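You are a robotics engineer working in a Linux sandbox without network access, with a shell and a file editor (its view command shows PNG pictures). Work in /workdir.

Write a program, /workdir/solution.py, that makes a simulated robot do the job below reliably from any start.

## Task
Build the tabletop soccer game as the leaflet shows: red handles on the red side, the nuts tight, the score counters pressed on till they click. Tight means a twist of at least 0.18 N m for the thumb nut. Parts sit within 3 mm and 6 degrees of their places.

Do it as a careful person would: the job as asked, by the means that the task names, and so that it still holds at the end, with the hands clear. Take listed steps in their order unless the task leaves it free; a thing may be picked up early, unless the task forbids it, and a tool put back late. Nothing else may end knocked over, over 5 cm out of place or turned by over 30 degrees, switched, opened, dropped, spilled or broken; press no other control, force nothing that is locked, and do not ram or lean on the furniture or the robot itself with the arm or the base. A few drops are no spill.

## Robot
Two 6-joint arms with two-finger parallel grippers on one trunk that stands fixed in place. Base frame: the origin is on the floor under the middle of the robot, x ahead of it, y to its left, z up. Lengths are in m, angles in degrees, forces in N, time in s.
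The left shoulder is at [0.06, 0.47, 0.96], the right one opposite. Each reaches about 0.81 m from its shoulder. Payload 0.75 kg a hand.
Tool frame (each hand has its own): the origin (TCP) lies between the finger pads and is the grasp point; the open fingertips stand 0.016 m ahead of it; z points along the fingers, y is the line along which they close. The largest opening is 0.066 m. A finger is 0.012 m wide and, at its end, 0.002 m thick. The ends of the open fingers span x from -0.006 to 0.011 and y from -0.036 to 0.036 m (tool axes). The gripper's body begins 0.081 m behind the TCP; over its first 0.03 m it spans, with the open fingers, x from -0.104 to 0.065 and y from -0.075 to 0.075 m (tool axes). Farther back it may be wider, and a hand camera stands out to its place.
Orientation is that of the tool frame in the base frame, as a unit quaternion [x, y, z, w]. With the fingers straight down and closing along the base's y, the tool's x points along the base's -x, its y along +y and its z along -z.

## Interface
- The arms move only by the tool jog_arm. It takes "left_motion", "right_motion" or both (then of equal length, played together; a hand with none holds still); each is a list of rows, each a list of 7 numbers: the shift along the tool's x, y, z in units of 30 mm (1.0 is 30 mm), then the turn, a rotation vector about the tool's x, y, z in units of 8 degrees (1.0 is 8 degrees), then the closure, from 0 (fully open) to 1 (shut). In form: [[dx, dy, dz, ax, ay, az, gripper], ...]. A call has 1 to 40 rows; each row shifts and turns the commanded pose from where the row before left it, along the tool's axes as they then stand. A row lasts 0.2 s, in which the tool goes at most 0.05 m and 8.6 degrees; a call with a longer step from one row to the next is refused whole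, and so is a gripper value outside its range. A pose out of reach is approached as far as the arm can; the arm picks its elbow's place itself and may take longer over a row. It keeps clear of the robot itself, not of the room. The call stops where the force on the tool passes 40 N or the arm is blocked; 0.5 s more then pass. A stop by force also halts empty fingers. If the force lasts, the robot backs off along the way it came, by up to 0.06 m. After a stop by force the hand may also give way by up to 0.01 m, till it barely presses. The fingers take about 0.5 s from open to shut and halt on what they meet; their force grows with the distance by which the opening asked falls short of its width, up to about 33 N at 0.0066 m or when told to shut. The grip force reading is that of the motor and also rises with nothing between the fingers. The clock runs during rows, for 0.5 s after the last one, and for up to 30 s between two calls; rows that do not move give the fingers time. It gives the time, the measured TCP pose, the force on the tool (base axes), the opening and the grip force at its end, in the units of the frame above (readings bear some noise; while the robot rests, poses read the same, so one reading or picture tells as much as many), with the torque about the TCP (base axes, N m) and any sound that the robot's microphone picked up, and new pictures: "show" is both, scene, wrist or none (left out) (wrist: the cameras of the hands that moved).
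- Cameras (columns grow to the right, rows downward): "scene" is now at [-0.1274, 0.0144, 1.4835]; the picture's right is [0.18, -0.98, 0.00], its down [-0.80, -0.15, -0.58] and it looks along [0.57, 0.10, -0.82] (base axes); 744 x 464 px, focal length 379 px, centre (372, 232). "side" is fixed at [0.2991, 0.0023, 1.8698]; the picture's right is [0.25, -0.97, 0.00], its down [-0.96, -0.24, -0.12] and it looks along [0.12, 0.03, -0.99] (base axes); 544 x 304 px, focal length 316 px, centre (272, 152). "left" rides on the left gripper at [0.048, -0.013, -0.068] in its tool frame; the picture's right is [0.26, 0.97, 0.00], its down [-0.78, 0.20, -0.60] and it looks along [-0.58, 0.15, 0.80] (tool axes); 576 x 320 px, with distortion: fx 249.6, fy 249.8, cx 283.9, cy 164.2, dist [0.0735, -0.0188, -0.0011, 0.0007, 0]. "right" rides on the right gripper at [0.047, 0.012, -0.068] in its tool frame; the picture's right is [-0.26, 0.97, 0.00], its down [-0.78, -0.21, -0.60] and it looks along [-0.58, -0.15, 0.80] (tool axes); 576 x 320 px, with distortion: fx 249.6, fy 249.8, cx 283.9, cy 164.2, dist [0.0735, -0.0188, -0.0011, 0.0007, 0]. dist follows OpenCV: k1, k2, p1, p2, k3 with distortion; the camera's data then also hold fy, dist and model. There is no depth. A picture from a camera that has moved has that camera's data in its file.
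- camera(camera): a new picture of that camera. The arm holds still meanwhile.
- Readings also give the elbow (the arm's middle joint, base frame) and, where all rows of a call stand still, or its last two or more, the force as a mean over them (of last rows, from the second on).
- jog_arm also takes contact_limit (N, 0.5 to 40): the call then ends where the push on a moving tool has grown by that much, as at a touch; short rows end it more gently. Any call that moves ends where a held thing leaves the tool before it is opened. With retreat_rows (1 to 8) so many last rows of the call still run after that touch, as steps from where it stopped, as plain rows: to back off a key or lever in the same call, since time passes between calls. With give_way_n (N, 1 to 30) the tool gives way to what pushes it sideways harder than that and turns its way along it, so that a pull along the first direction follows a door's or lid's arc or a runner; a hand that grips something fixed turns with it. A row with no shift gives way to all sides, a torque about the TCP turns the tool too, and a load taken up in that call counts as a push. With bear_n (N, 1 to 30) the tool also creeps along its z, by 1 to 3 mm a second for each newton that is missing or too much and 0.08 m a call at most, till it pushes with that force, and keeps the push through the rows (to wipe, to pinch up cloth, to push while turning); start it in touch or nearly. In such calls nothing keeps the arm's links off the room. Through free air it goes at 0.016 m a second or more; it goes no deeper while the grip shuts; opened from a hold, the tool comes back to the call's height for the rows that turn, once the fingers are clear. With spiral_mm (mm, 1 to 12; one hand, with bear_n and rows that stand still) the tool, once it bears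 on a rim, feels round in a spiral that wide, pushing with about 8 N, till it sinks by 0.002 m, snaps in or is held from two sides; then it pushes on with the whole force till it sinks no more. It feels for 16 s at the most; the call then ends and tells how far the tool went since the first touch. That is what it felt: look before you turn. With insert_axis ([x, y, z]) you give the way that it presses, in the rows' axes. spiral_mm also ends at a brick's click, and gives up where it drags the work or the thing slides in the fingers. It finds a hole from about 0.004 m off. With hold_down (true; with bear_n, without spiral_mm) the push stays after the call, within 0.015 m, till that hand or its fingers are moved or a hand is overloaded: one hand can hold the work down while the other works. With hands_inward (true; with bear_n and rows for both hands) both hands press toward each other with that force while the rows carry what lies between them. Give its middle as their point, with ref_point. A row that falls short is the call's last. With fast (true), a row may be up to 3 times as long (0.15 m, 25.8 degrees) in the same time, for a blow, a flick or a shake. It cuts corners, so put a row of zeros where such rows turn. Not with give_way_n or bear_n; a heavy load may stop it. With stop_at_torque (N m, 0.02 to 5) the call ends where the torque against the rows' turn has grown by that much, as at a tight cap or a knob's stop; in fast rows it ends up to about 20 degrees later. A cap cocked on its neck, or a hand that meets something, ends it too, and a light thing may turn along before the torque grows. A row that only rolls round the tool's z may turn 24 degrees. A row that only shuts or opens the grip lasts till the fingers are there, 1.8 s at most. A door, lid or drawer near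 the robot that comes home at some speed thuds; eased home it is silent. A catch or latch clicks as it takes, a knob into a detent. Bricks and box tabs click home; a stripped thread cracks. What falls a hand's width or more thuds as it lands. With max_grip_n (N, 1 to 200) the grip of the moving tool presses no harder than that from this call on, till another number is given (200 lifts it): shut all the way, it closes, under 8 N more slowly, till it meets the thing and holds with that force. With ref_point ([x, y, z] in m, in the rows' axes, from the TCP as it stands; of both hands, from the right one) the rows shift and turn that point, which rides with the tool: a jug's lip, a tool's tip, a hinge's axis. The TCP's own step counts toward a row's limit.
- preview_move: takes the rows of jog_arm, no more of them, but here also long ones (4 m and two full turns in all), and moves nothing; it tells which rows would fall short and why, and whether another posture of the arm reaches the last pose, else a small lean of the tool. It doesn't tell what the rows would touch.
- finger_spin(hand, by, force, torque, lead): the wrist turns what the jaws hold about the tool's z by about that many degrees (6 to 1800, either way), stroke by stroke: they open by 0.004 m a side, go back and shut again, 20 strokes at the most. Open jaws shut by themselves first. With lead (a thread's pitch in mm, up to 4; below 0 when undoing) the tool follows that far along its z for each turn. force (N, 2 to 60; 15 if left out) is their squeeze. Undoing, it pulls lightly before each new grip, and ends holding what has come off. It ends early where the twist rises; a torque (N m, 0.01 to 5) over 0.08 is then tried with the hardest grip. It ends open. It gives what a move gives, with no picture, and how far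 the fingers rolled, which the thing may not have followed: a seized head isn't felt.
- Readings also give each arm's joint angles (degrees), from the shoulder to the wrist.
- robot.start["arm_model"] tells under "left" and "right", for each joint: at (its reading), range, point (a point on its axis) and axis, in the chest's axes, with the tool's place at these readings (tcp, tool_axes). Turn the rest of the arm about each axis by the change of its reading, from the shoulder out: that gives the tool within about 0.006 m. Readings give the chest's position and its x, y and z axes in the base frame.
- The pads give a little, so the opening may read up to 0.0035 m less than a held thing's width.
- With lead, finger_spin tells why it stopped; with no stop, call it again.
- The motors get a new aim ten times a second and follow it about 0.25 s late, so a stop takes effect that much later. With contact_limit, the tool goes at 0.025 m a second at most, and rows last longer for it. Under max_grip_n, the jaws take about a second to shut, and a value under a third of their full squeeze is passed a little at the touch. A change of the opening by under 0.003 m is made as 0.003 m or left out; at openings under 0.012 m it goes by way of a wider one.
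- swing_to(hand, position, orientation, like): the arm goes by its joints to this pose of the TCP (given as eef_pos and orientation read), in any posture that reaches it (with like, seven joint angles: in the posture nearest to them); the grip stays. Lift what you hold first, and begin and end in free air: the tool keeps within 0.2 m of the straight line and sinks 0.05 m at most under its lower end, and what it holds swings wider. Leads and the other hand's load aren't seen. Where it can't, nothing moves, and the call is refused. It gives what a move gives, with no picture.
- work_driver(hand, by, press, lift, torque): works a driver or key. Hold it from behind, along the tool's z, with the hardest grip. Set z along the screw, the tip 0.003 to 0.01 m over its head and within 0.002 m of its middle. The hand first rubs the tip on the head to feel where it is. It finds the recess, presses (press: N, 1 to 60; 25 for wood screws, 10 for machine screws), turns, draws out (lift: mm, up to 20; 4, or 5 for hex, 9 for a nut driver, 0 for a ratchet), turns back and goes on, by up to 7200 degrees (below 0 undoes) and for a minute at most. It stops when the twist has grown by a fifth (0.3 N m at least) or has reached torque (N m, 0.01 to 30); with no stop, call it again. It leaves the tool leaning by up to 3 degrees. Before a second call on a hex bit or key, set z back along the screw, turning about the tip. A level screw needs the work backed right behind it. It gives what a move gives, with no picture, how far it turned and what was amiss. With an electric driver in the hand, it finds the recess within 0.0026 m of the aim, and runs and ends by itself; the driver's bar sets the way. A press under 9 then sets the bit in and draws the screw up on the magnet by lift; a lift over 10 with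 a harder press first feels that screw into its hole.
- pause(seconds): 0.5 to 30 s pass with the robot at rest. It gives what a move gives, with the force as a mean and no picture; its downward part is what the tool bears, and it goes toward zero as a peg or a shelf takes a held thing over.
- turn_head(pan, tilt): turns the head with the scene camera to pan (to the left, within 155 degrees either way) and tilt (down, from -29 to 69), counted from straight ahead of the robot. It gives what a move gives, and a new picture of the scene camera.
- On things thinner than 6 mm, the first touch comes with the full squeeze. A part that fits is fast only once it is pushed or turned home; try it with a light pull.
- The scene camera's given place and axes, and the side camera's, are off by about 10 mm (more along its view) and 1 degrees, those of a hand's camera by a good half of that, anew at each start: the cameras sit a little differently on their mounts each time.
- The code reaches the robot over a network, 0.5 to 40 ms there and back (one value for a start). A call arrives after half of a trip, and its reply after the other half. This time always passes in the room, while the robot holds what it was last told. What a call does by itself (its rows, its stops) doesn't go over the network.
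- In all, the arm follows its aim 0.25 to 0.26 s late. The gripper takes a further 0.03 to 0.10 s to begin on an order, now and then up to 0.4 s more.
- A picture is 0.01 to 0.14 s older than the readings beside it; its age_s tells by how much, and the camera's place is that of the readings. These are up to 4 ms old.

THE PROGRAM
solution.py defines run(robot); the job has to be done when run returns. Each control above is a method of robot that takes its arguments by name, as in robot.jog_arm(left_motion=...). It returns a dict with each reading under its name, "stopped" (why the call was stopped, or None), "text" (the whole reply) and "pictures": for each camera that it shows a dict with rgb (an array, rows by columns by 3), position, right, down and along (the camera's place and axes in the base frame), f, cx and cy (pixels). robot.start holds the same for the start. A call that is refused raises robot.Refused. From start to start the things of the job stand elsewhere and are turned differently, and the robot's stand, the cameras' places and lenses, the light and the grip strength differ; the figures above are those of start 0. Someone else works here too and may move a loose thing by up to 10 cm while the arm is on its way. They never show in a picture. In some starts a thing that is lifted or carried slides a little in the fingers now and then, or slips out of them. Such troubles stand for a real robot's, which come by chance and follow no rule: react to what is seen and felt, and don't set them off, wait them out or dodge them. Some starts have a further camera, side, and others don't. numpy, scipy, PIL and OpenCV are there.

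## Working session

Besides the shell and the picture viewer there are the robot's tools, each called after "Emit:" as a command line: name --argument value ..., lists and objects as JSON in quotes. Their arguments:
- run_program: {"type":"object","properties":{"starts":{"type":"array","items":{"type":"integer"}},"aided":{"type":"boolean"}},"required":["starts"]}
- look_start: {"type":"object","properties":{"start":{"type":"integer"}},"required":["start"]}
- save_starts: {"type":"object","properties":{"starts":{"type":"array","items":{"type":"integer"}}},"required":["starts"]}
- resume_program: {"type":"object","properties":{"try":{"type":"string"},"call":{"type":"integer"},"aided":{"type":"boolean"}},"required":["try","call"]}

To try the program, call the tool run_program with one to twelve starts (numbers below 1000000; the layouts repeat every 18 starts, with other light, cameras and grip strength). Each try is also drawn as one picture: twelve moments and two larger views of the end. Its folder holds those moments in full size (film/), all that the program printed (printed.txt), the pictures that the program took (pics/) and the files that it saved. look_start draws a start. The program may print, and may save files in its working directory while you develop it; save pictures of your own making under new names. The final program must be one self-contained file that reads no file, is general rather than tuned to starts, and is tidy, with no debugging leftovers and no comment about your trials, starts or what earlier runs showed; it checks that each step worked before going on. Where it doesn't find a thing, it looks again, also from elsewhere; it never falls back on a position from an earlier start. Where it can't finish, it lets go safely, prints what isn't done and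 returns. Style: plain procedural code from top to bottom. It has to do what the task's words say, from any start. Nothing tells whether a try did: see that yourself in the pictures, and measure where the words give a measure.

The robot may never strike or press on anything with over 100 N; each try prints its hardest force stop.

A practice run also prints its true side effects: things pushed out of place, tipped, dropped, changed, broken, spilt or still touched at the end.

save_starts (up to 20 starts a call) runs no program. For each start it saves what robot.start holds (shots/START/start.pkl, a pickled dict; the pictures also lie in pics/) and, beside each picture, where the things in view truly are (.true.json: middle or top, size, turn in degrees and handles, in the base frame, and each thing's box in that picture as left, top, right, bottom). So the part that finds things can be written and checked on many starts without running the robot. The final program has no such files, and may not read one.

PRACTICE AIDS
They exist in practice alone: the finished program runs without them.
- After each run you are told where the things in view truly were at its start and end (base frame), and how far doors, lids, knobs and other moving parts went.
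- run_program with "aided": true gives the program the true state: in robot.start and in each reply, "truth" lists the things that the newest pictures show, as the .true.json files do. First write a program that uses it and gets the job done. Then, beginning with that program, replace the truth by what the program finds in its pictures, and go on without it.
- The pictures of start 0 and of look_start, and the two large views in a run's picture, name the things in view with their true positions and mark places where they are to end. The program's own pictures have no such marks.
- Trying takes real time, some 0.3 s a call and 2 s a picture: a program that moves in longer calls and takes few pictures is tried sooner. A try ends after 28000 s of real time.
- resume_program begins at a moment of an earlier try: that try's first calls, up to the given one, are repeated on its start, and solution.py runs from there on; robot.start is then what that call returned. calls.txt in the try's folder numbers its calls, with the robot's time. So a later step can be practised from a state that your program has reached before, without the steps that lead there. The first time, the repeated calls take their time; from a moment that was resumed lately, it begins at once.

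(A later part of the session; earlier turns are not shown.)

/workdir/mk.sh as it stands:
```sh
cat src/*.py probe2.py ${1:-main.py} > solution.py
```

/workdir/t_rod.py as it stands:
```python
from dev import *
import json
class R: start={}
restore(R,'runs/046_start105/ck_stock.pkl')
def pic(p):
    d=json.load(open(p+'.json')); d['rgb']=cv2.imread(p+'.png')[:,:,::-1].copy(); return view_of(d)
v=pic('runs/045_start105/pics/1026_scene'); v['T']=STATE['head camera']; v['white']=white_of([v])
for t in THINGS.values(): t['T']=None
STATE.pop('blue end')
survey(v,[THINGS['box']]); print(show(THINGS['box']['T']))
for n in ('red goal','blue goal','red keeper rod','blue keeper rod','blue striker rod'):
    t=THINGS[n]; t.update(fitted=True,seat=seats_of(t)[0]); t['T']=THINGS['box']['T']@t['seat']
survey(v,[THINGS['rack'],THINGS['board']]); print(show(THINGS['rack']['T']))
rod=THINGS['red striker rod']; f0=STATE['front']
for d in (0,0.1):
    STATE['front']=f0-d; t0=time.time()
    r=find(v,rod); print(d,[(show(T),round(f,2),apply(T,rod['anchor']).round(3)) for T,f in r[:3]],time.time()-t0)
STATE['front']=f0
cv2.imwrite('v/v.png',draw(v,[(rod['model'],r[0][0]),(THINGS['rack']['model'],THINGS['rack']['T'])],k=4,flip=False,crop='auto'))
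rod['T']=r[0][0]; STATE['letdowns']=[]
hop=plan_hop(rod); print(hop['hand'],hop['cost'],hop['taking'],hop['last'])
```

```bash
cd /workdir; cat main.py m_x.py m_box.py; grep "checkpoint" runs/047_start129/log.txt | tail -5; cat runs/047_start129/ck.txt | tail -3; grep "checkpoint" runs/047_start126/log.txt | tail -10
```

```text
def run(robot):
    robot=Spy(robot)
    wake(robot); list_things()
    STATE['front']=.4
    for h in HANDS: park(h)
    call('turn_head',pan=5,tilt=50)
    v=scene_view(); find_table(v); box=THINGS['box']; box['T'],s=find(v,box); print(show(box['T']),s)
    _a=adjust
    def adj(*a):
        m=_a(*a); STATE['m']=m; return m
    globals()['adjust']=adj
    print(calibrate(),STATE['m'],show(box['T']))
    for h in HANDS: print(ARMS[h]['offsets'],nudge_between(ARMS[h]['given mount'],ARMS[h]['mount']),ARMS[h]['white'])
    correct_head_camera(v); find_table(v); survey(v)
    for t in THINGS.values(): print(t['name'],None if t['T'] is None else middle_of(t)*1000,end='; ')
    checkpoint('cal')
CAP[0]=520
def run(robot):
    robot=Spy(robot)
    restore(robot,'/workdir/runs/012_start0/ck_cal.pkl')
    THINGS['nut 4']['T']=None
    for k in range(2):
        way,holds=plan_drag(); print(show(way[0]),show(way[-1]),len(holds['left']))
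        if k and length(way[-1][:2,3]-way[0][:2,3])<.015 and abs(wrapped(yaw_of(way[0])-yaw_of(way[-1])))<9: break
        _f=follow; n=[0]
        def f(paths,**k):
            _f(paths,**k)
            if len(paths)==2:
                n[0]+=1; j=min(n[0],len(holds['left'])-1)
                if n[0]%4==0: print(j,*[(nudge_between(tool_pose(h),holds[h][j])[:3].round(),STATE['reply'][h+'_ft_force']) for h in HANDS])
        globals()['follow']=f
        drag_box(way,holds); globals()['follow']=_f
        v=scene_view(); box=THINGS['box']; sp=doubt(box,box['T'],6)
        T,s=search(v,box['model'],box['T'],sp); T,met,_=refine([v],box['model'],T,sp); print('want',show(box['T']),'seen',show(T),s,met)
        box['T']=shift(*T[:2,3],TABLE)@turn('z',yaw_of(T))
    checkpoint('box')
== checkpoint nut_1 call 1072 clock 1896.1 cpu 327
== checkpoint nut_3 call 1389 clock 2275.0 cpu 353
== checkpoint nut_2 call 1743 clock 2721.4 cpu 379
== checkpoint nut_4 call 2109 clock 3167.1 cpu 402
== checkpoint blue_counter call 2210 clock 3330.4 cpu 423
nut_2 0.348 -0.504 0.976
nut_4 0.296 -0.016 1.051
blue_counter 0.329 -0.505 1.004
== checkpoint nut_1 call 1296 clock 2214.8 cpu 348
== checkpoint nut_2 call 1734 clock 2769.0 cpu 374
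== checkpoint nut_3 call 2113 clock 3230.2 cpu 402
== checkpoint nut_4 call 2906 clock 4463.1 cpu 535
== checkpoint red_counter call 2972 clock 4561.4 cpu 548
== checkpoint blue_counter call 3123 clock 4811.9 cpu 572
== checkpoint red_keeper_rod call 3129 clock 4828.4 cpu 576
== checkpoint blue_keeper_rod call 3135 clock 4846.2 cpu 581
== checkpoint red_striker_rod call 3139 clock 4856.4 cpu 586
== checkpoint blue_striker_rod call 3145 clock 4875.7 cpu 592
```

```bash
cd /workdir; sh mk.sh m_0.py; python t_fake.py 5 2>&1 | tail -3; python t_rod.py | cut -c1-150; python mkfinal.py; cp final.py solution.py; cp final.py old/final_048.py; rm -rf old/src_048; cp -r src old/src_048; python -c "import solution; print('imports')"; head -24 solution.py; wc -l solution.py; grep -n "DEV\|pickle\|open(\|truth\|checkpoint" solution.py; diff old/final_045.py solution.py | grep -c '^[<>]'
```

```text
seating blue striker rod: across 0.0 above 0.0
==  blue_striker_rod 1792 2389 cpu 51
['box', 'board', 'rack'] 203
(370.4 25.3 740.0 yaw -92.8 tilt 0.0)
(452.9 376.4 740.0 yaw -110.8 tilt 0.0)
0 [('(368.7 251.5 749.9 yaw 0.4 tilt 91.1)', np.float32(0.41), array([0.26, 0.32, 0.75])), ('(345.8 236.9 789.8 yaw -117.9 tilt 4.1)', np.float32(0.38
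0.1 [('(367.4 251.0 750.5 yaw 42.6 tilt 92.5)', np.float32(0.43), array([0.26, 0.32, 0.75])), ('(368.3 250.8 750.2 yaw 137.2 tilt 90.3)', np.float32(0
left 7.013608993771854 0.011091900106162905 True
unused globals {'run'}
2325 lines; longest 152
imports
"""Builds the tabletop soccer game in the leaflet's order: goals, keeper rods, striker rods, rails, thumb nuts, score counters.

The hands first calibrate their readings on pictures of the box. Every part is found by fitting a model of it to the pictures,
regrasped as often as it takes, measured together with its seat, felt into that seat, and looked at again before the next one.
"""
import cv2
import numpy as np
from scipy.optimize import least_squares
from scipy.spatial import ConvexHull
from scipy.spatial.transform import Rotation

MM = 0.001
DEG = np.pi / 180
UP = np.array([0.0, 0.0, 1.0])


# ---------------------------------------------------------------- poses (4 x 4 matrices, also in stacks)

def pose(p=(0, 0, 0), R=np.eye(3)):
    p, R = np.asarray(p, float), np.asarray(R, float)
    T = np.zeros(np.broadcast_shapes(p.shape[:-1], R.shape[:-2]) + (4, 4))
    T[..., :3, :3], T[..., :3, 3], T[..., 3, 3] = R, p, 1
    return T

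2325 solution.py
45
```

Emit:
run_program --starts '[147,149,150,151,152,154,156,158,159,160,161,162]'

```text
start 147: the program ran to its end; ended at 3850 s after 2545 calls; force stops 0; side effects: none; picture: runs/048_start147/film.png
truly, at the start (base frame, m): soccer game box middle [0.485, 0.032, 0.784], turned -4.0 degrees; red keeper rod middle [0.511, 0.349, 0.787], turned -83.0 degrees; blue striker rod middle [0.498, 0.454, 0.787], turned -83.0 degrees; red striker rod middle [0.517, 0.294, 0.787], turned -83.0 degrees; blue keeper rod middle [0.504, 0.4, 0.787], turned -83.0 degrees; red goal middle [0.593, -0.274, 0.783], turned -90.0 degrees; top rail middle [0.485, -0.348, 0.762], turned 0.0 degrees; blue goal middle [0.438, -0.259, 0.783], turned -99.0 degrees; top rail middle [0.52, -0.414, 0.762], turned -170.0 degrees; red score counter middle [0.363, -0.18, 0.756], turned 113.0 degrees; thumb nut middle [0.575, -0.178, 0.755], turned -173.0 degrees; thumb nut middle [0.659, -0.322, 0.751], turned -105.0 degrees; blue score counter middle [0.34, -0.254, 0.756], turned 135.0 degrees; thumb nut middle [0.495, -0.162, 0.752], turned 18.0 degrees; thumb nut middle [0.428, -0.176, 0.755], turned -114.0 degrees; soccer parts board middle [0.485, -0.3, 0.748], turned -90.0 degrees
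truly, at the end (base frame, m): soccer game box middle [0.373, 0.02, 0.784], turned 91.0 degrees; red keeper rod middle [0.395, -0.072, 0.785], turned 91.0 degrees; blue striker rod middle [0.354, -0.01, 0.785], turned -89.0 degrees; red striker rod middle [0.392, 0.051, 0.785], turned 91.0 degrees; blue keeper rod middle [0.351, 0.117, 0.785], turned -89.0 degrees; red goal middle [0.376, -0.124, 0.785], turned 91.0 degrees; top rail middle [0.455, 0.023, 0.814], turned 91.0 degrees; blue goal middle [0.371, 0.164, 0.785], turned -89.0 degrees; top rail middle [0.293, 0.018, 0.814], turned -89.0 degrees; red score counter middle [0.376, -0.124, 0.828], turned -89.0 degrees; thumb nut middle [0.295, -0.106, 0.827], turned -176.0 degrees; thumb nut middle [0.29, 0.144, 0.827], turned -119.0 degrees; blue score counter middle [0.371, 0.164, 0.828], turned -89.0 degrees; thumb nut middle [0.451, 0.147, 0.827], turned -121.0 degrees; thumb nut middle [0.457, -0.103, 0.827], turned -2.0 degrees; rod rack middle [0.511, 0.374, 0.772], turned -83.0 degrees
box: the arm was stopped: stopped in row 1 (left hand): the held thing left the tool; the commanded pose is now the measured one
The game is built.

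start 149: the program ran to its end; ended at 3892 s after 2556 calls; force stops 0; side effects: none; picture: runs/048_start149/film.png
truly, at the start (base frame, m): soccer game box middle [0.45, 0.147, 0.784], turned -85.0 degrees; red keeper rod middle [0.402, 0.43, 0.787], turned -88.0 degrees; blue striker rod middle [0.399, 0.537, 0.787], turned -88.0 degrees; red striker rod middle [0.404, 0.375, 0.787], turned -88.0 degrees; blue keeper rod middle [0.4, 0.482, 0.787], turned -88.0 degrees; red goal middle [0.618, -0.179, 0.781], turned 84.0 degrees; top rail middle [0.435, -0.248, 0.762], turned 0.0 degrees; blue goal middle [0.429, -0.174, 0.783], turned -90.0 degrees; top rail middle [0.526, -0.323, 0.761], turned 165.0 degrees; red score counter middle [0.402, -0.213, 0.756], turned 66.0 degrees; thumb nut middle [0.586, -0.073, 0.755], turned 92.0 degrees; thumb nut middle [0.59, -0.124, 0.755], turned 159.0 degrees; blue score counter middle [0.298, -0.14, 0.756], turned -84.0 degrees; thumb nut middle [0.445, -0.127, 0.755], turned 2.0 degrees; thumb nut middle [0.52, -0.074, 0.755], turned 55.0 degrees; soccer parts board middle [0.435, -0.2, 0.748], turned -90.0 degrees
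truly, at the end (base frame, m): soccer game box middle [0.363, 0.147, 0.784], turned -92.0 degrees; red keeper rod middle [0.345, 0.24, 0.785], turned -91.0 degrees; blue striker rod middle [0.386, 0.179, 0.785], turned 88.0 degrees; red striker rod middle [0.341, 0.117, 0.785], turned -92.0 degrees; blue keeper rod middle [0.381, 0.051, 0.785], turned 88.0 degrees; red goal middle [0.368, 0.29, 0.785], turned -92.0 degrees; top rail middle [0.445, 0.145, 0.814], turned 88.0 degrees; blue goal middle [0.36, 0.003, 0.785], turned 88.0 degrees; top rail middle [0.283, 0.15, 0.814], turned -92.0 degrees; red score counter middle [0.368, 0.29, 0.828], turned -92.0 degrees; thumb nut middle [0.448, 0.269, 0.827], turned -43.0 degrees; thumb nut middle [0.441, 0.019, 0.827], turned -163.0 degrees; blue score counter middle [0.36, 0.003, 0.828], turned -91.0 degrees; thumb nut middle [0.279, 0.024, 0.827], turned -4.0 degrees; thumb nut middle [0.286, 0.274, 0.827], turned -88.0 degrees; rod rack middle [0.405, 0.456, 0.772], turned -88.0 degrees
nut 4: the fingers don't get down beside it
nut 3: it isn't where it was
The game is built.

start 150: the program ran to its end; ended at 4567 s after 2981 calls; force stops 0; side effects: none; picture: runs/048_start150/film.png
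truly, at the start (base frame, m): soccer game box middle [0.474, 0.193, 0.784], turned -85.0 degrees; red keeper rod middle [0.516, 0.497, 0.787], turned -85.0 degrees; blue striker rod middle [0.507, 0.603, 0.787], turned -85.0 degrees; red striker rod middle [0.521, 0.442, 0.787], turned -85.0 degrees; blue keeper rod middle [0.512, 0.548, 0.787], turned -85.0 degrees; red goal middle [0.602, -0.115, 0.783], turned 124.0 degrees; top rail middle [0.485, -0.198, 0.762], turned 0.0 degrees; blue goal middle [0.411, -0.136, 0.783], turned -97.0 degrees; top rail middle [0.513, -0.297, 0.75], turned 3.0 degrees; red score counter middle [0.338, -0.062, 0.756], turned 177.0 degrees; thumb nut middle [0.63, -0.024, 0.755], turned 171.0 degrees; thumb nut middle [0.658, -0.194, 0.751], turned 57.0 degrees; blue score counter middle [0.317, -0.126, 0.755], turned 161.0 degrees; thumb nut middle [0.5, -0.047, 0.755], turned -90.0 degrees; thumb nut middle [0.443, -0.072, 0.755], turned 56.0 degrees; rod rack middle [0.517, 0.523, 0.772], turned -85.0 degrees
truly, at the end (base frame, m): soccer game box middle [0.367, 0.211, 0.784], turned -91.0 degrees; red keeper rod middle [0.35, 0.309, 0.785], turned -92.0 degrees; blue striker rod middle [0.387, 0.241, 0.785], turned 89.0 degrees; red striker rod middle [0.347, 0.178, 0.785], turned -91.0 degrees; blue keeper rod middle [0.385, 0.114, 0.785], turned 89.0 degrees; red goal middle [0.372, 0.355, 0.785], turned -92.0 degrees; top rail middle [0.286, 0.214, 0.814], turned 88.0 degrees; blue goal middle [0.364, 0.067, 0.785], turned 89.0 degrees; top rail middle [0.448, 0.209, 0.814], turned -91.0 degrees; red score counter middle [0.372, 0.355, 0.828], turned -90.0 degrees; thumb nut middle [0.452, 0.334, 0.827], turned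 0.0 degrees; thumb nut middle [0.445, 0.084, 0.827], turned -156.0 degrees; blue score counter middle [0.364, 0.067, 0.828], turned 88.0 degrees; thumb nut middle [0.29, 0.338, 0.827], turned 15.0 degrees; thumb nut middle [0.283, 0.088, 0.827], turned -23.0 degrees; rod rack middle [0.517, 0.523, 0.772], turned -85.0 degrees
nut 1: it doesn't go in
nut 2: the arm was stopped: a row fell short
blue counter: the blue goal isn't where it was
The game is built.

start 151: the program ran to its end; ended at 3433 s after 2336 calls; force stops 0; side effects: none; picture: runs/048_start151/film.png
truly, at the start (base frame, m): soccer game box middle [0.473, 0.131, 0.784], turned -94.0 degrees; red keeper rod middle [0.44, 0.449, 0.787], turned -104.0 degrees; blue striker rod middle [0.465, 0.553, 0.787], turned -104.0 degrees; red striker rod middle [0.427, 0.396, 0.787], turned -104.0 degrees; blue keeper rod middle [0.452, 0.499, 0.787], turned -104.0 degrees; red goal middle [0.612, -0.167, 0.781], turned 97.0 degrees; top rail middle [0.435, -0.248, 0.762], turned 0.0 degrees; blue goal middle [0.409, -0.162, 0.783], turned -56.0 degrees; top rail middle [0.503, -0.303, 0.762], turned -3.0 degrees; red score counter middle [0.285, -0.1, 0.756], turned -146.0 degrees; thumb nut middle [0.595, -0.099, 0.755], turned 57.0 degrees; thumb nut middle [0.508, -0.165, 0.755], turned -17.0 degrees; blue score counter middle [0.303, -0.165, 0.756], turned 89.0 degrees; thumb nut middle [0.454, -0.074, 0.755], turned 77.0 degrees; thumb nut middle [0.523, -0.075, 0.755], turned -112.0 degrees; soccer parts board middle [0.435, -0.2, 0.748], turned -90.0 degrees
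truly, at the end (base frame, m): soccer game box middle [0.36, 0.175, 0.784], turned -98.0 degrees; red keeper rod middle [0.354, 0.273, 0.785], turned -98.0 degrees; blue striker rod middle [0.386, 0.206, 0.785], turned 82.0 degrees; red striker rod middle [0.336, 0.145, 0.785], turned -98.0 degrees; blue keeper rod middle [0.368, 0.077, 0.785], turned 82.0 degrees; red goal middle [0.38, 0.318, 0.785], turned -98.0 degrees; top rail middle [0.439, 0.166, 0.814], turned 82.0 degrees; blue goal middle [0.34, 0.033, 0.785], turned 82.0 degrees; top rail middle [0.279, 0.188, 0.814], turned 82.0 degrees; red score counter middle [0.38, 0.318, 0.828], turned 82.0 degrees; thumb nut middle [0.457, 0.288, 0.827], turned -154.0 degrees; thumb nut middle [0.262, 0.063, 0.827], turned 16.0 degrees; blue score counter middle [0.34, 0.033, 0.828], turned 82.0 degrees; thumb nut middle [0.423, 0.041, 0.827], turned 91.0 degrees; thumb nut middle [0.297, 0.31, 0.827], turned -96.0 degrees; rod rack middle [0.45, 0.473, 0.772], turned -104.0 degrees
The game is built.

start 152: the program ran to its end; ended at 8111 s after 3919 calls; force stops 0; side effects: mg nut0 on the floor; picture: runs/048_start152/film.png
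truly, at the start (base frame, m): soccer game box middle [0.482, 0.022, 0.784], turned 154.0 degrees; red keeper rod middle [0.488, 0.336, 0.787], turned -91.0 degrees; blue striker rod middle [0.49, 0.443, 0.787], turned -91.0 degrees; red striker rod middle [0.487, 0.281, 0.787], turned -91.0 degrees; blue keeper rod middle [0.489, 0.387, 0.787], turned -91.0 degrees; red goal middle [0.593, -0.274, 0.783], turned -90.0 degrees; top rail middle [0.485, -0.348, 0.762], turned 0.0 degrees; blue goal middle [0.486, -0.267, 0.783], turned -171.0 degrees; top rail middle [0.515, -0.411, 0.762], turned 176.0 degrees; red score counter middle [0.365, -0.2, 0.762], turned -90.0 degrees; thumb nut middle [0.62, -0.197, 0.755], turned -90.0 degrees; thumb nut middle [0.311, -0.251, 0.749], turned -27.0 degrees; blue score counter middle [0.397, -0.237, 0.756], turned 80.0 degrees; thumb nut middle [0.448, -0.178, 0.755], turned 114.0 degrees; thumb nut middle [0.566, -0.225, 0.755], turned -18.0 degrees; soccer parts board middle [0.485, -0.3, 0.748], turned -90.0 degrees
truly, at the end (base frame, m): 
nut 2: it isn't where it was
nut 2: it isn't where it was
nut 2: it isn't where it was
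nut 2: it isn't where it was
nut 2: it isn't to be seen
nut 2: the fingers don't get down beside it
nut 2: it isn't to be seen
nut 2: it isn't to be seen
nut 2: it isn't where it was
nut 2: it isn't to be seen
nut 2: it isn't to be seen
nut 2: it isn't to be seen
nut 2: it isn't to be seen
nut 2: it isn't where it was
nut 2: it isn't where it was
nut 2: it isn't where it was
nut 2: it isn't where it was
nut 2: it isn't to be seen
nut 2: it isn't to be seen
nut 2: it isn't to be seen
nut 2: it isn't to be seen
nut 2: it isn't where it was
nut 2: it isn't to be seen
Not fitted: nut 2, red counter, blue counter

start 154: the program ran to its end; ended at 3532 s after 2330 calls; force stops 0; side effects: none; picture: runs/048_start154/film.png
truly, at the start (base frame, m): soccer game box middle [0.543, 0.033, 0.784], turned -99.0 degrees; red keeper rod middle [0.511, 0.326, 0.787], turned -91.0 degrees; blue striker rod middle [0.596, 0.476, 0.774], turned -63.0 degrees; red striker rod middle [0.51, 0.271, 0.787], turned -91.0 degrees; blue keeper rod middle [0.512, 0.378, 0.787], turned -91.0 degrees; red goal middle [0.643, -0.274, 0.783], turned -90.0 degrees; top rail middle [0.535, -0.348, 0.762], turned 0.0 degrees; blue goal middle [0.506, -0.28, 0.783], turned 137.0 degrees; top rail middle [0.535, -0.402, 0.762], turned 0.0 degrees; red score counter middle [0.422, -0.194, 0.756], turned -85.0 degrees; thumb nut middle [0.706, -0.22, 0.752], turned -15.0 degrees; thumb nut middle [0.603, -0.204, 0.755], turned -135.0 degrees; blue score counter middle [0.372, -0.254, 0.756], turned 175.0 degrees; thumb nut middle [0.363, -0.342, 0.751], turned -78.0 degrees; thumb nut middle [0.482, -0.202, 0.755], turned 158.0 degrees; soccer parts board middle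 [0.535, -0.3, 0.748], turned -90.0 degrees
truly, at the end (base frame, m): soccer game box middle [0.421, 0.016, 0.784], turned -91.0 degrees; red keeper rod middle [0.401, 0.112, 0.785], turned -91.0 degrees; blue striker rod middle [0.441, 0.045, 0.785], turned 89.0 degrees; red striker rod middle [0.398, -0.014, 0.785], turned -91.0 degrees; blue keeper rod middle [0.439, -0.081, 0.785], turned 89.0 degrees; red goal middle [0.423, 0.159, 0.785], turned -91.0 degrees; top rail middle [0.34, 0.016, 0.814], turned 90.0 degrees; blue goal middle [0.419, -0.128, 0.785], turned 89.0 degrees; top rail middle [0.501, 0.015, 0.814], turned 90.0 degrees; red score counter middle [0.423, 0.159, 0.828], turned -91.0 degrees; thumb nut middle [0.503, 0.139, 0.827], turned -55.0 degrees; thumb nut middle [0.5, -0.111, 0.827], turned -93.0 degrees; blue score counter middle [0.419, -0.128, 0.828], turned -91.0 degrees; thumb nut middle [0.341, 0.142, 0.827], turned 76.0 degrees; thumb nut middle [0.338, -0.108, 0.827], turned 95.0 degrees; rod rack middle [0.515, 0.352, 0.772], turned -91.0 degrees
red goal: it isn't where it was
The game is built.

start 156: the program ran to its end; ended at 3482 s after 2298 calls; force stops 0; side effects: none; picture: runs/048_start156/film.png
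truly, at the start (base frame, m): soccer game box middle [0.483, 0.064, 0.784], turned 9.0 degrees; red keeper rod middle [0.494, 0.347, 0.787], turned -95.0 degrees; blue striker rod middle [0.502, 0.453, 0.787], turned -95.0 degrees; red striker rod middle [0.489, 0.292, 0.787], turned -95.0 degrees; blue keeper rod middle [0.498, 0.398, 0.787], turned -95.0 degrees; red goal middle [0.59, -0.241, 0.783], turned -84.0 degrees; top rail middle [0.49, -0.325, 0.762], turned 6.0 degrees; blue goal middle [0.499, -0.249, 0.783], turned -9.0 degrees; top rail middle [0.495, -0.379, 0.762], turned 6.0 degrees; red score counter middle [0.335, -0.181, 0.756], turned 127.0 degrees; thumb nut middle [0.609, -0.162, 0.755], turned -84.0 degrees; thumb nut middle [0.469, -0.168, 0.755], turned -103.0 degrees; blue score counter middle [0.315, -0.283, 0.755], turned -174.0 degrees; thumb nut middle [0.44, -0.247, 0.755], turned -2.0 degrees; thumb nut middle [0.374, -0.283, 0.755], turned -33.0 degrees; soccer parts board middle [0.485, -0.278, 0.748], turned -84.0 degrees
truly, at the end (base frame, m): soccer game box middle [0.379, 0.042, 0.784], turned 90.0 degrees; red keeper rod middle [0.399, -0.055, 0.785], turned 90.0 degrees; blue striker rod middle [0.359, 0.008, 0.785], turned -90.0 degrees; red striker rod middle [0.4, 0.072, 0.785], turned 90.0 degrees; blue keeper rod middle [0.358, 0.139, 0.785], turned -90.0 degrees; red goal middle [0.379, -0.102, 0.785], turned 90.0 degrees; top rail middle [0.46, 0.043, 0.814], turned 90.0 degrees; blue goal middle [0.38, 0.185, 0.785], turned -90.0 degrees; top rail middle [0.298, 0.043, 0.814], turned -91.0 degrees; red score counter middle [0.379, -0.102, 0.828], turned 90.0 degrees; thumb nut middle [0.46, 0.167, 0.827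], turned -178.0 degrees; thumb nut middle [0.298, 0.167, 0.827], turned -154.0 degrees; blue score counter middle [0.38, 0.185, 0.828], turned -90.0 degrees; thumb nut middle [0.459, -0.083, 0.827], turned 83.0 degrees; thumb nut middle [0.297, -0.083, 0.827], turned -18.0 degrees; rod rack middle [0.499, 0.372, 0.772], turned -95.0 degrees
red goal: the fingers don't get down beside it
The game is built.

start 158: the program ran to its end; ended at 3559 s after 2365 calls; force stops 0; side effects: none; picture: runs/048_start158/film.png
truly, at the start (base frame, m): soccer game box middle [0.445, 0.08, 0.784], turned -90.0 degrees; red keeper rod middle [0.413, 0.375, 0.787], turned -99.0 degrees; blue striker rod middle [0.43, 0.48, 0.787], turned -99.0 degrees; red striker rod middle [0.404, 0.32, 0.787], turned -99.0 degrees; blue keeper rod middle [0.421, 0.426, 0.787], turned -99.0 degrees; red goal middle [0.533, -0.221, 0.783], turned -18.0 degrees; top rail middle [0.435, -0.298, 0.762], turned 0.0 degrees; blue goal middle [0.429, -0.226, 0.783], turned 99.0 degrees; top rail middle [0.435, -0.352, 0.762], turned 0.0 degrees; red score counter middle [0.351, -0.126, 0.756], turned 101.0 degrees; thumb nut middle [0.57, -0.147, 0.755], turned -90.0 degrees; thumb nut middle [0.51, -0.147, 0.755], turned -90.0 degrees; blue score counter middle [0.291, -0.231, 0.756], turned -7.0 degrees; thumb nut middle [0.61, -0.303, 0.749], turned -121.0 degrees; thumb nut middle [0.335, -0.195, 0.755], turned -98.0 degrees; soccer parts board middle [0.435, -0.25, 0.748], turned -90.0 degrees
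truly, at the end (base frame, m): soccer game box middle [0.365, 0.075, 0.784], turned -99.0 degrees; red keeper rod middle [0.361, 0.174, 0.785], turned -99.0 degrees; blue striker rod middle [0.391, 0.103, 0.785], turned 81.0 degrees; red striker rod middle [0.34, 0.048, 0.785], turned -99.0 degrees; blue keeper rod middle [0.37, -0.024, 0.785], turned 81.0 degrees; red goal middle [0.389, 0.216, 0.785], turned -99.0 degrees; top rail middle [0.445, 0.063, 0.814], turned 81.0 degrees; blue goal middle [0.344, -0.068, 0.785], turned 81.0 degrees; top rail middle [0.286, 0.088, 0.814], turned 81.0 degrees; red score counter middle [0.389, 0.216, 0.828], turned 81.0 degrees; thumb nut middle [0.305, 0.211, 0.827], turned -63.0 degrees; thumb nut middle [0.426, -0.062, 0.827], turned -129.0 degrees; blue score counter middle [0.344, -0.068, 0.828], turned -99.0 degrees; thumb nut middle [0.465, 0.185, 0.827], turned -75.0 degrees; thumb nut middle [0.266, -0.036, 0.827], turned 21.0 degrees; rod rack middle [0.42, 0.4, 0.772], turned -99.0 degrees
blue counter: no grasp reaches it
The game is built.

start 159: the program ran to its end; ended at 3333 s after 2266 calls; force stops 0; side effects: none; picture: runs/048_start159/film.png
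truly, at the start (base frame, m): soccer game box middle [0.487, -0.002, 0.784], turned -168.0 degrees; red keeper rod middle [0.469, 0.339, 0.787], turned -99.0 degrees; blue striker rod middle [0.486, 0.444, 0.787], turned -99.0 degrees; red striker rod middle [0.415, 0.252, 0.753], turned 85.0 degrees; blue keeper rod middle [0.477, 0.39, 0.787], turned -99.0 degrees; red goal middle [0.621, -0.299, 0.783], turned -82.0 degrees; top rail middle [0.485, -0.348, 0.762], turned 0.0 degrees; blue goal middle [0.485, -0.266, 0.783], turned 43.0 degrees; top rail middle [0.485, -0.402, 0.762], turned 0.0 degrees; red score counter middle [0.317, -0.238, 0.755], turned -160.0 degrees; thumb nut middle [0.641, -0.203, 0.755], turned 36.0 degrees; thumb nut middle [0.56, -0.197, 0.755], turned -90.0 degrees; blue score counter middle [0.374, -0.307, 0.756], turned 101.0 degrees; thumb nut middle [0.384, -0.176, 0.755], turned -166.0 degrees; thumb nut middle [0.404, -0.23, 0.755], turned 3.0 degrees; soccer parts board middle [0.485, -0.3, 0.748], turned -90.0 degrees
truly, at the end (base frame, m): soccer game box middle [0.371, 0.02, 0.784], turned -90.0 degrees; red keeper rod middle [0.352, 0.113, 0.785], turned -90.0 degrees; blue striker rod middle [0.392, 0.05, 0.785], turned 90.0 degrees; red striker rod middle [0.351, -0.011, 0.785], turned -90.0 degrees; blue keeper rod middle [0.391, -0.077, 0.785], turned 90.0 degrees; red goal middle [0.372, 0.164, 0.785], turned -90.0 degrees; top rail middle [0.291, 0.02, 0.814], turned 90.0 degrees; blue goal middle [0.372, -0.124, 0.785], turned 90.0 degrees; top rail middle [0.451, 0.02, 0.814], turned 90.0 degrees; red score counter middle [0.372, 0.164, 0.828], turned -90.0 degrees; thumb nut middle [0.453, 0.144, 0.827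], turned -18.0 degrees; thumb nut middle [0.291, 0.145, 0.827], turned -92.0 degrees; blue score counter middle [0.372, -0.124, 0.828], turned -90.0 degrees; thumb nut middle [0.29, -0.105, 0.827], turned -34.0 degrees; thumb nut middle [0.452, -0.106, 0.827], turned 73.0 degrees; rod rack middle [0.476, 0.364, 0.772], turned -99.0 degrees
The game is built.

start 160: the program ran to its end; ended at 3537 s after 2402 calls; force stops 0; side effects: none; picture: runs/048_start160/film.png
truly, at the start (base frame, m): soccer game box middle [0.417, 0.079, 0.784], turned 173.0 degrees; red keeper rod middle [0.463, 0.406, 0.787], turned -89.0 degrees; blue striker rod middle [0.46, 0.512, 0.787], turned -89.0 degrees; red striker rod middle [0.464, 0.351, 0.787], turned -89.0 degrees; blue keeper rod middle [0.461, 0.457, 0.787], turned -89.0 degrees; red goal middle [0.54, -0.222, 0.783], turned -79.0 degrees; top rail middle [0.481, -0.31, 0.762], turned -162.0 degrees; blue goal middle [0.428, -0.243, 0.783], turned -79.0 degrees; top rail middle [0.537, -0.356, 0.762], turned 12.0 degrees; red score counter middle [0.367, -0.172, 0.756], turned -38.0 degrees; thumb nut middle [0.35, -0.279, 0.755], turned 102.0 degrees; thumb nut middle [0.539, -0.133, 0.755], turned 131.0 degrees; blue score counter middle [0.289, -0.245, 0.756], turned -164.0 degrees; thumb nut middle [0.447, -0.174, 0.755], turned -20.0 degrees; thumb nut middle [0.272, -0.323, 0.751], turned -122.0 degrees; soccer parts board middle [0.438, -0.268, 0.748], turned -79.0 degrees
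truly, at the end (base frame, m): soccer game box middle [0.361, 0.054, 0.784], turned -99.0 degrees; red keeper rod middle [0.356, 0.153, 0.785], turned -100.0 degrees; blue striker rod middle [0.387, 0.08, 0.785], turned 80.0 degrees; red striker rod middle [0.336, 0.027, 0.785], turned -99.0 degrees; blue keeper rod middle [0.366, -0.046, 0.785], turned 80.0 degrees; red goal middle [0.385, 0.195, 0.785], turned -99.0 degrees; top rail middle [0.44, 0.04, 0.814], turned -99.0 degrees; blue goal middle [0.337, -0.089, 0.785], turned 81.0 degrees; top rail middle [0.282, 0.068, 0.814], turned 81.0 degrees; red score counter middle [0.385, 0.195, 0.828], turned 80.0 degrees; thumb nut middle [0.261, -0.056, 0.827], turned 100.0 degrees; thumb nut middle [0.301, 0.19, 0.827], turned -115.0 degrees; blue score counter middle [0.337, -0.089, 0.828], turned -99.0 degrees; thumb nut middle [0.42, -0.083, 0.827], turned 16.0 degrees; thumb nut middle [0.461, 0.164, 0.827], turned -58.0 degrees; rod rack middle [0.466, 0.432, 0.772], turned -89.0 degrees
red goal: it isn't where it was
The game is built.

start 161: the program ran to its end; ended at 4349 s after 2883 calls; force stops 0; side effects: none; picture: runs/048_start161/film.png
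truly, at the start (base frame, m): soccer game box middle [0.557, 0.076, 0.784], turned -91.0 degrees; red keeper rod middle [0.525, 0.378, 0.787], turned -98.0 degrees; blue striker rod middle [0.54, 0.484, 0.787], turned -98.0 degrees; red striker rod middle [0.517, 0.324, 0.787], turned -98.0 degrees; blue keeper rod middle [0.532, 0.429, 0.787], turned -98.0 degrees; red goal middle [0.614, -0.217, 0.783], turned -6.0 degrees; top rail middle [0.539, -0.298, 0.762], turned 2.0 degrees; blue goal middle [0.531, -0.224, 0.783], turned -88.0 degrees; top rail middle [0.585, -0.366, 0.762], turned 6.0 degrees; red score counter middle [0.417, -0.119, 0.754], turned 114.0 degrees; thumb nut middle [0.681, -0.25, 0.755], turned -132.0 degrees; thumb nut middle [0.678, -0.108, 0.752], turned 97.0 degrees; blue score counter middle [0.377, -0.258, 0.756], turned -177.0 degrees; thumb nut middle [0.697, -0.165, 0.755], turned -18.0 degrees; thumb nut middle [0.586, -0.141, 0.755], turned -4.0 degrees
truly, at the end (base frame, m): soccer game box middle [0.409, 0.044, 0.789], turned -96.0 degrees; red keeper rod middle [0.398, 0.143, 0.787], turned -96.0 degrees; blue striker rod middle [0.432, 0.075, 0.789], turned 84.0 degrees; red striker rod middle [0.387, 0.017, 0.79], turned -96.0 degrees; blue keeper rod middle [0.419, -0.05, 0.792], turned 84.0 degrees; red goal middle [0.424, 0.187, 0.786], turned -96.0 degrees; top rail middle [0.329, 0.054, 0.818], turned 84.0 degrees; blue goal middle [0.394, -0.099, 0.793], turned 84.0 degrees; top rail middle [0.49, 0.037, 0.818], turned 84.0 degrees; red score counter middle [0.424, 0.188, 0.829], turned -96.0 degrees; thumb nut middle [0.476, -0.088, 0.835], turned -134.0 degrees; thumb nut middle [0.502, 0.161, 0.829],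 turned -32.0 degrees; blue score counter middle [0.394, -0.098, 0.835], turned -97.0 degrees; thumb nut middle [0.341, 0.178, 0.828], turned -27.0 degrees; thumb nut middle [0.315, -0.071, 0.834], turned -1.0 degrees; rod rack middle [0.532, 0.403, 0.772], turned -98.0 degrees
The game is built.

start 162: the program ran to its end; ended at 4215 s after 2720 calls; force stops 0; side effects: none; picture: runs/048_start162/film.png
truly, at the start (base frame, m): soccer game box middle [0.532, 0.03, 0.784], turned 1.0 degrees; red keeper rod middle [0.502, 0.374, 0.787], turned -88.0 degrees; blue striker rod middle [0.499, 0.48, 0.787], turned -88.0 degrees; red striker rod middle [0.503, 0.318, 0.787], turned -88.0 degrees; blue keeper rod middle [0.501, 0.425, 0.787], turned -88.0 degrees; red goal middle [0.631, -0.212, 0.783], turned 84.0 degrees; top rail middle [0.532, -0.301, 0.762], turned 1.0 degrees; blue goal middle [0.525, -0.227, 0.783], turned -89.0 degrees; top rail middle [0.533, -0.355, 0.762], turned 1.0 degrees; red score counter middle [0.359, -0.136, 0.753], turned -179.0 degrees; thumb nut middle [0.704, -0.211, 0.751], turned -79.0 degrees; thumb nut middle [0.605, -0.149, 0.755], turned -89.0 degrees; blue score counter middle [0.411, -0.125, 0.756], turned 127.0 degrees; thumb nut middle [0.545, -0.15, 0.755], turned -89.0 degrees; thumb nut middle [0.478, -0.13, 0.755], turned 53.0 degrees; rod rack middle [0.505, 0.399, 0.772], turned -88.0 degrees
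truly, at the end (base frame, m): soccer game box middle [0.41, 0.057, 0.784], turned 88.0 degrees; red keeper rod middle [0.428, -0.036, 0.785], turned 88.0 degrees; blue striker rod middle [0.39, 0.028, 0.785], turned -92.0 degrees; red striker rod middle [0.431, 0.09, 0.785], turned 88.0 degrees; blue keeper rod middle [0.394, 0.154, 0.785], turned -92.0 degrees; red goal middle [0.405, -0.086, 0.785], turned 88.0 degrees; top rail middle [0.329, 0.06, 0.814], turned 88.0 degrees; blue goal middle [0.415, 0.201, 0.785], turned -92.0 degrees; top rail middle [0.49, 0.055, 0.814], turned 88.0 degrees; red score counter middle [0.405, -0.086, 0.828], turned -92.0 degrees; thumb nut middle [0.333, 0.185, 0.827], turned -28.0 degrees; thumb nut middle [0.495, 0.179, 0.827], turned -152.0 degrees; blue score counter middle [0.415, 0.201, 0.828], turned -92.0 degrees; thumb nut middle [0.487, -0.07, 0.827], turned -75.0 degrees; thumb nut middle [0.325, -0.065, 0.827], turned -162.0 degrees; rod rack middle [0.505, 0.399, 0.772], turned -88.0 degrees
The game is built.
```

```bash
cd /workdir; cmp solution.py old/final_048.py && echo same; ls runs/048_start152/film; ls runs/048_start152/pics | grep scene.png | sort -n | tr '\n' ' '
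```

```text
same
00_0s.png
01_215s.png
02_532s.png
03_1248s.png
04_2331s.png
05_3161s.png
06_3783s.png
07_4443s.png
08_5509s.png
09_6545s.png
10_7199s.png
11_8111s.png
000_scene.png 008_scene.png 009_scene.png 073_scene.png 1989_scene.png 2105_scene.png 2199_scene.png 2305_scene.png 2354_scene.png 2487_scene.png 2604_scene.png 2657_scene.png 2793_scene.png 2907_scene.png 3011_scene.png 3126_scene.png 3208_scene.png 3287_scene.png 3410_scene.png 3531_scene.png 3653_scene.png 3777_scene.png 3875_scene.png 
```

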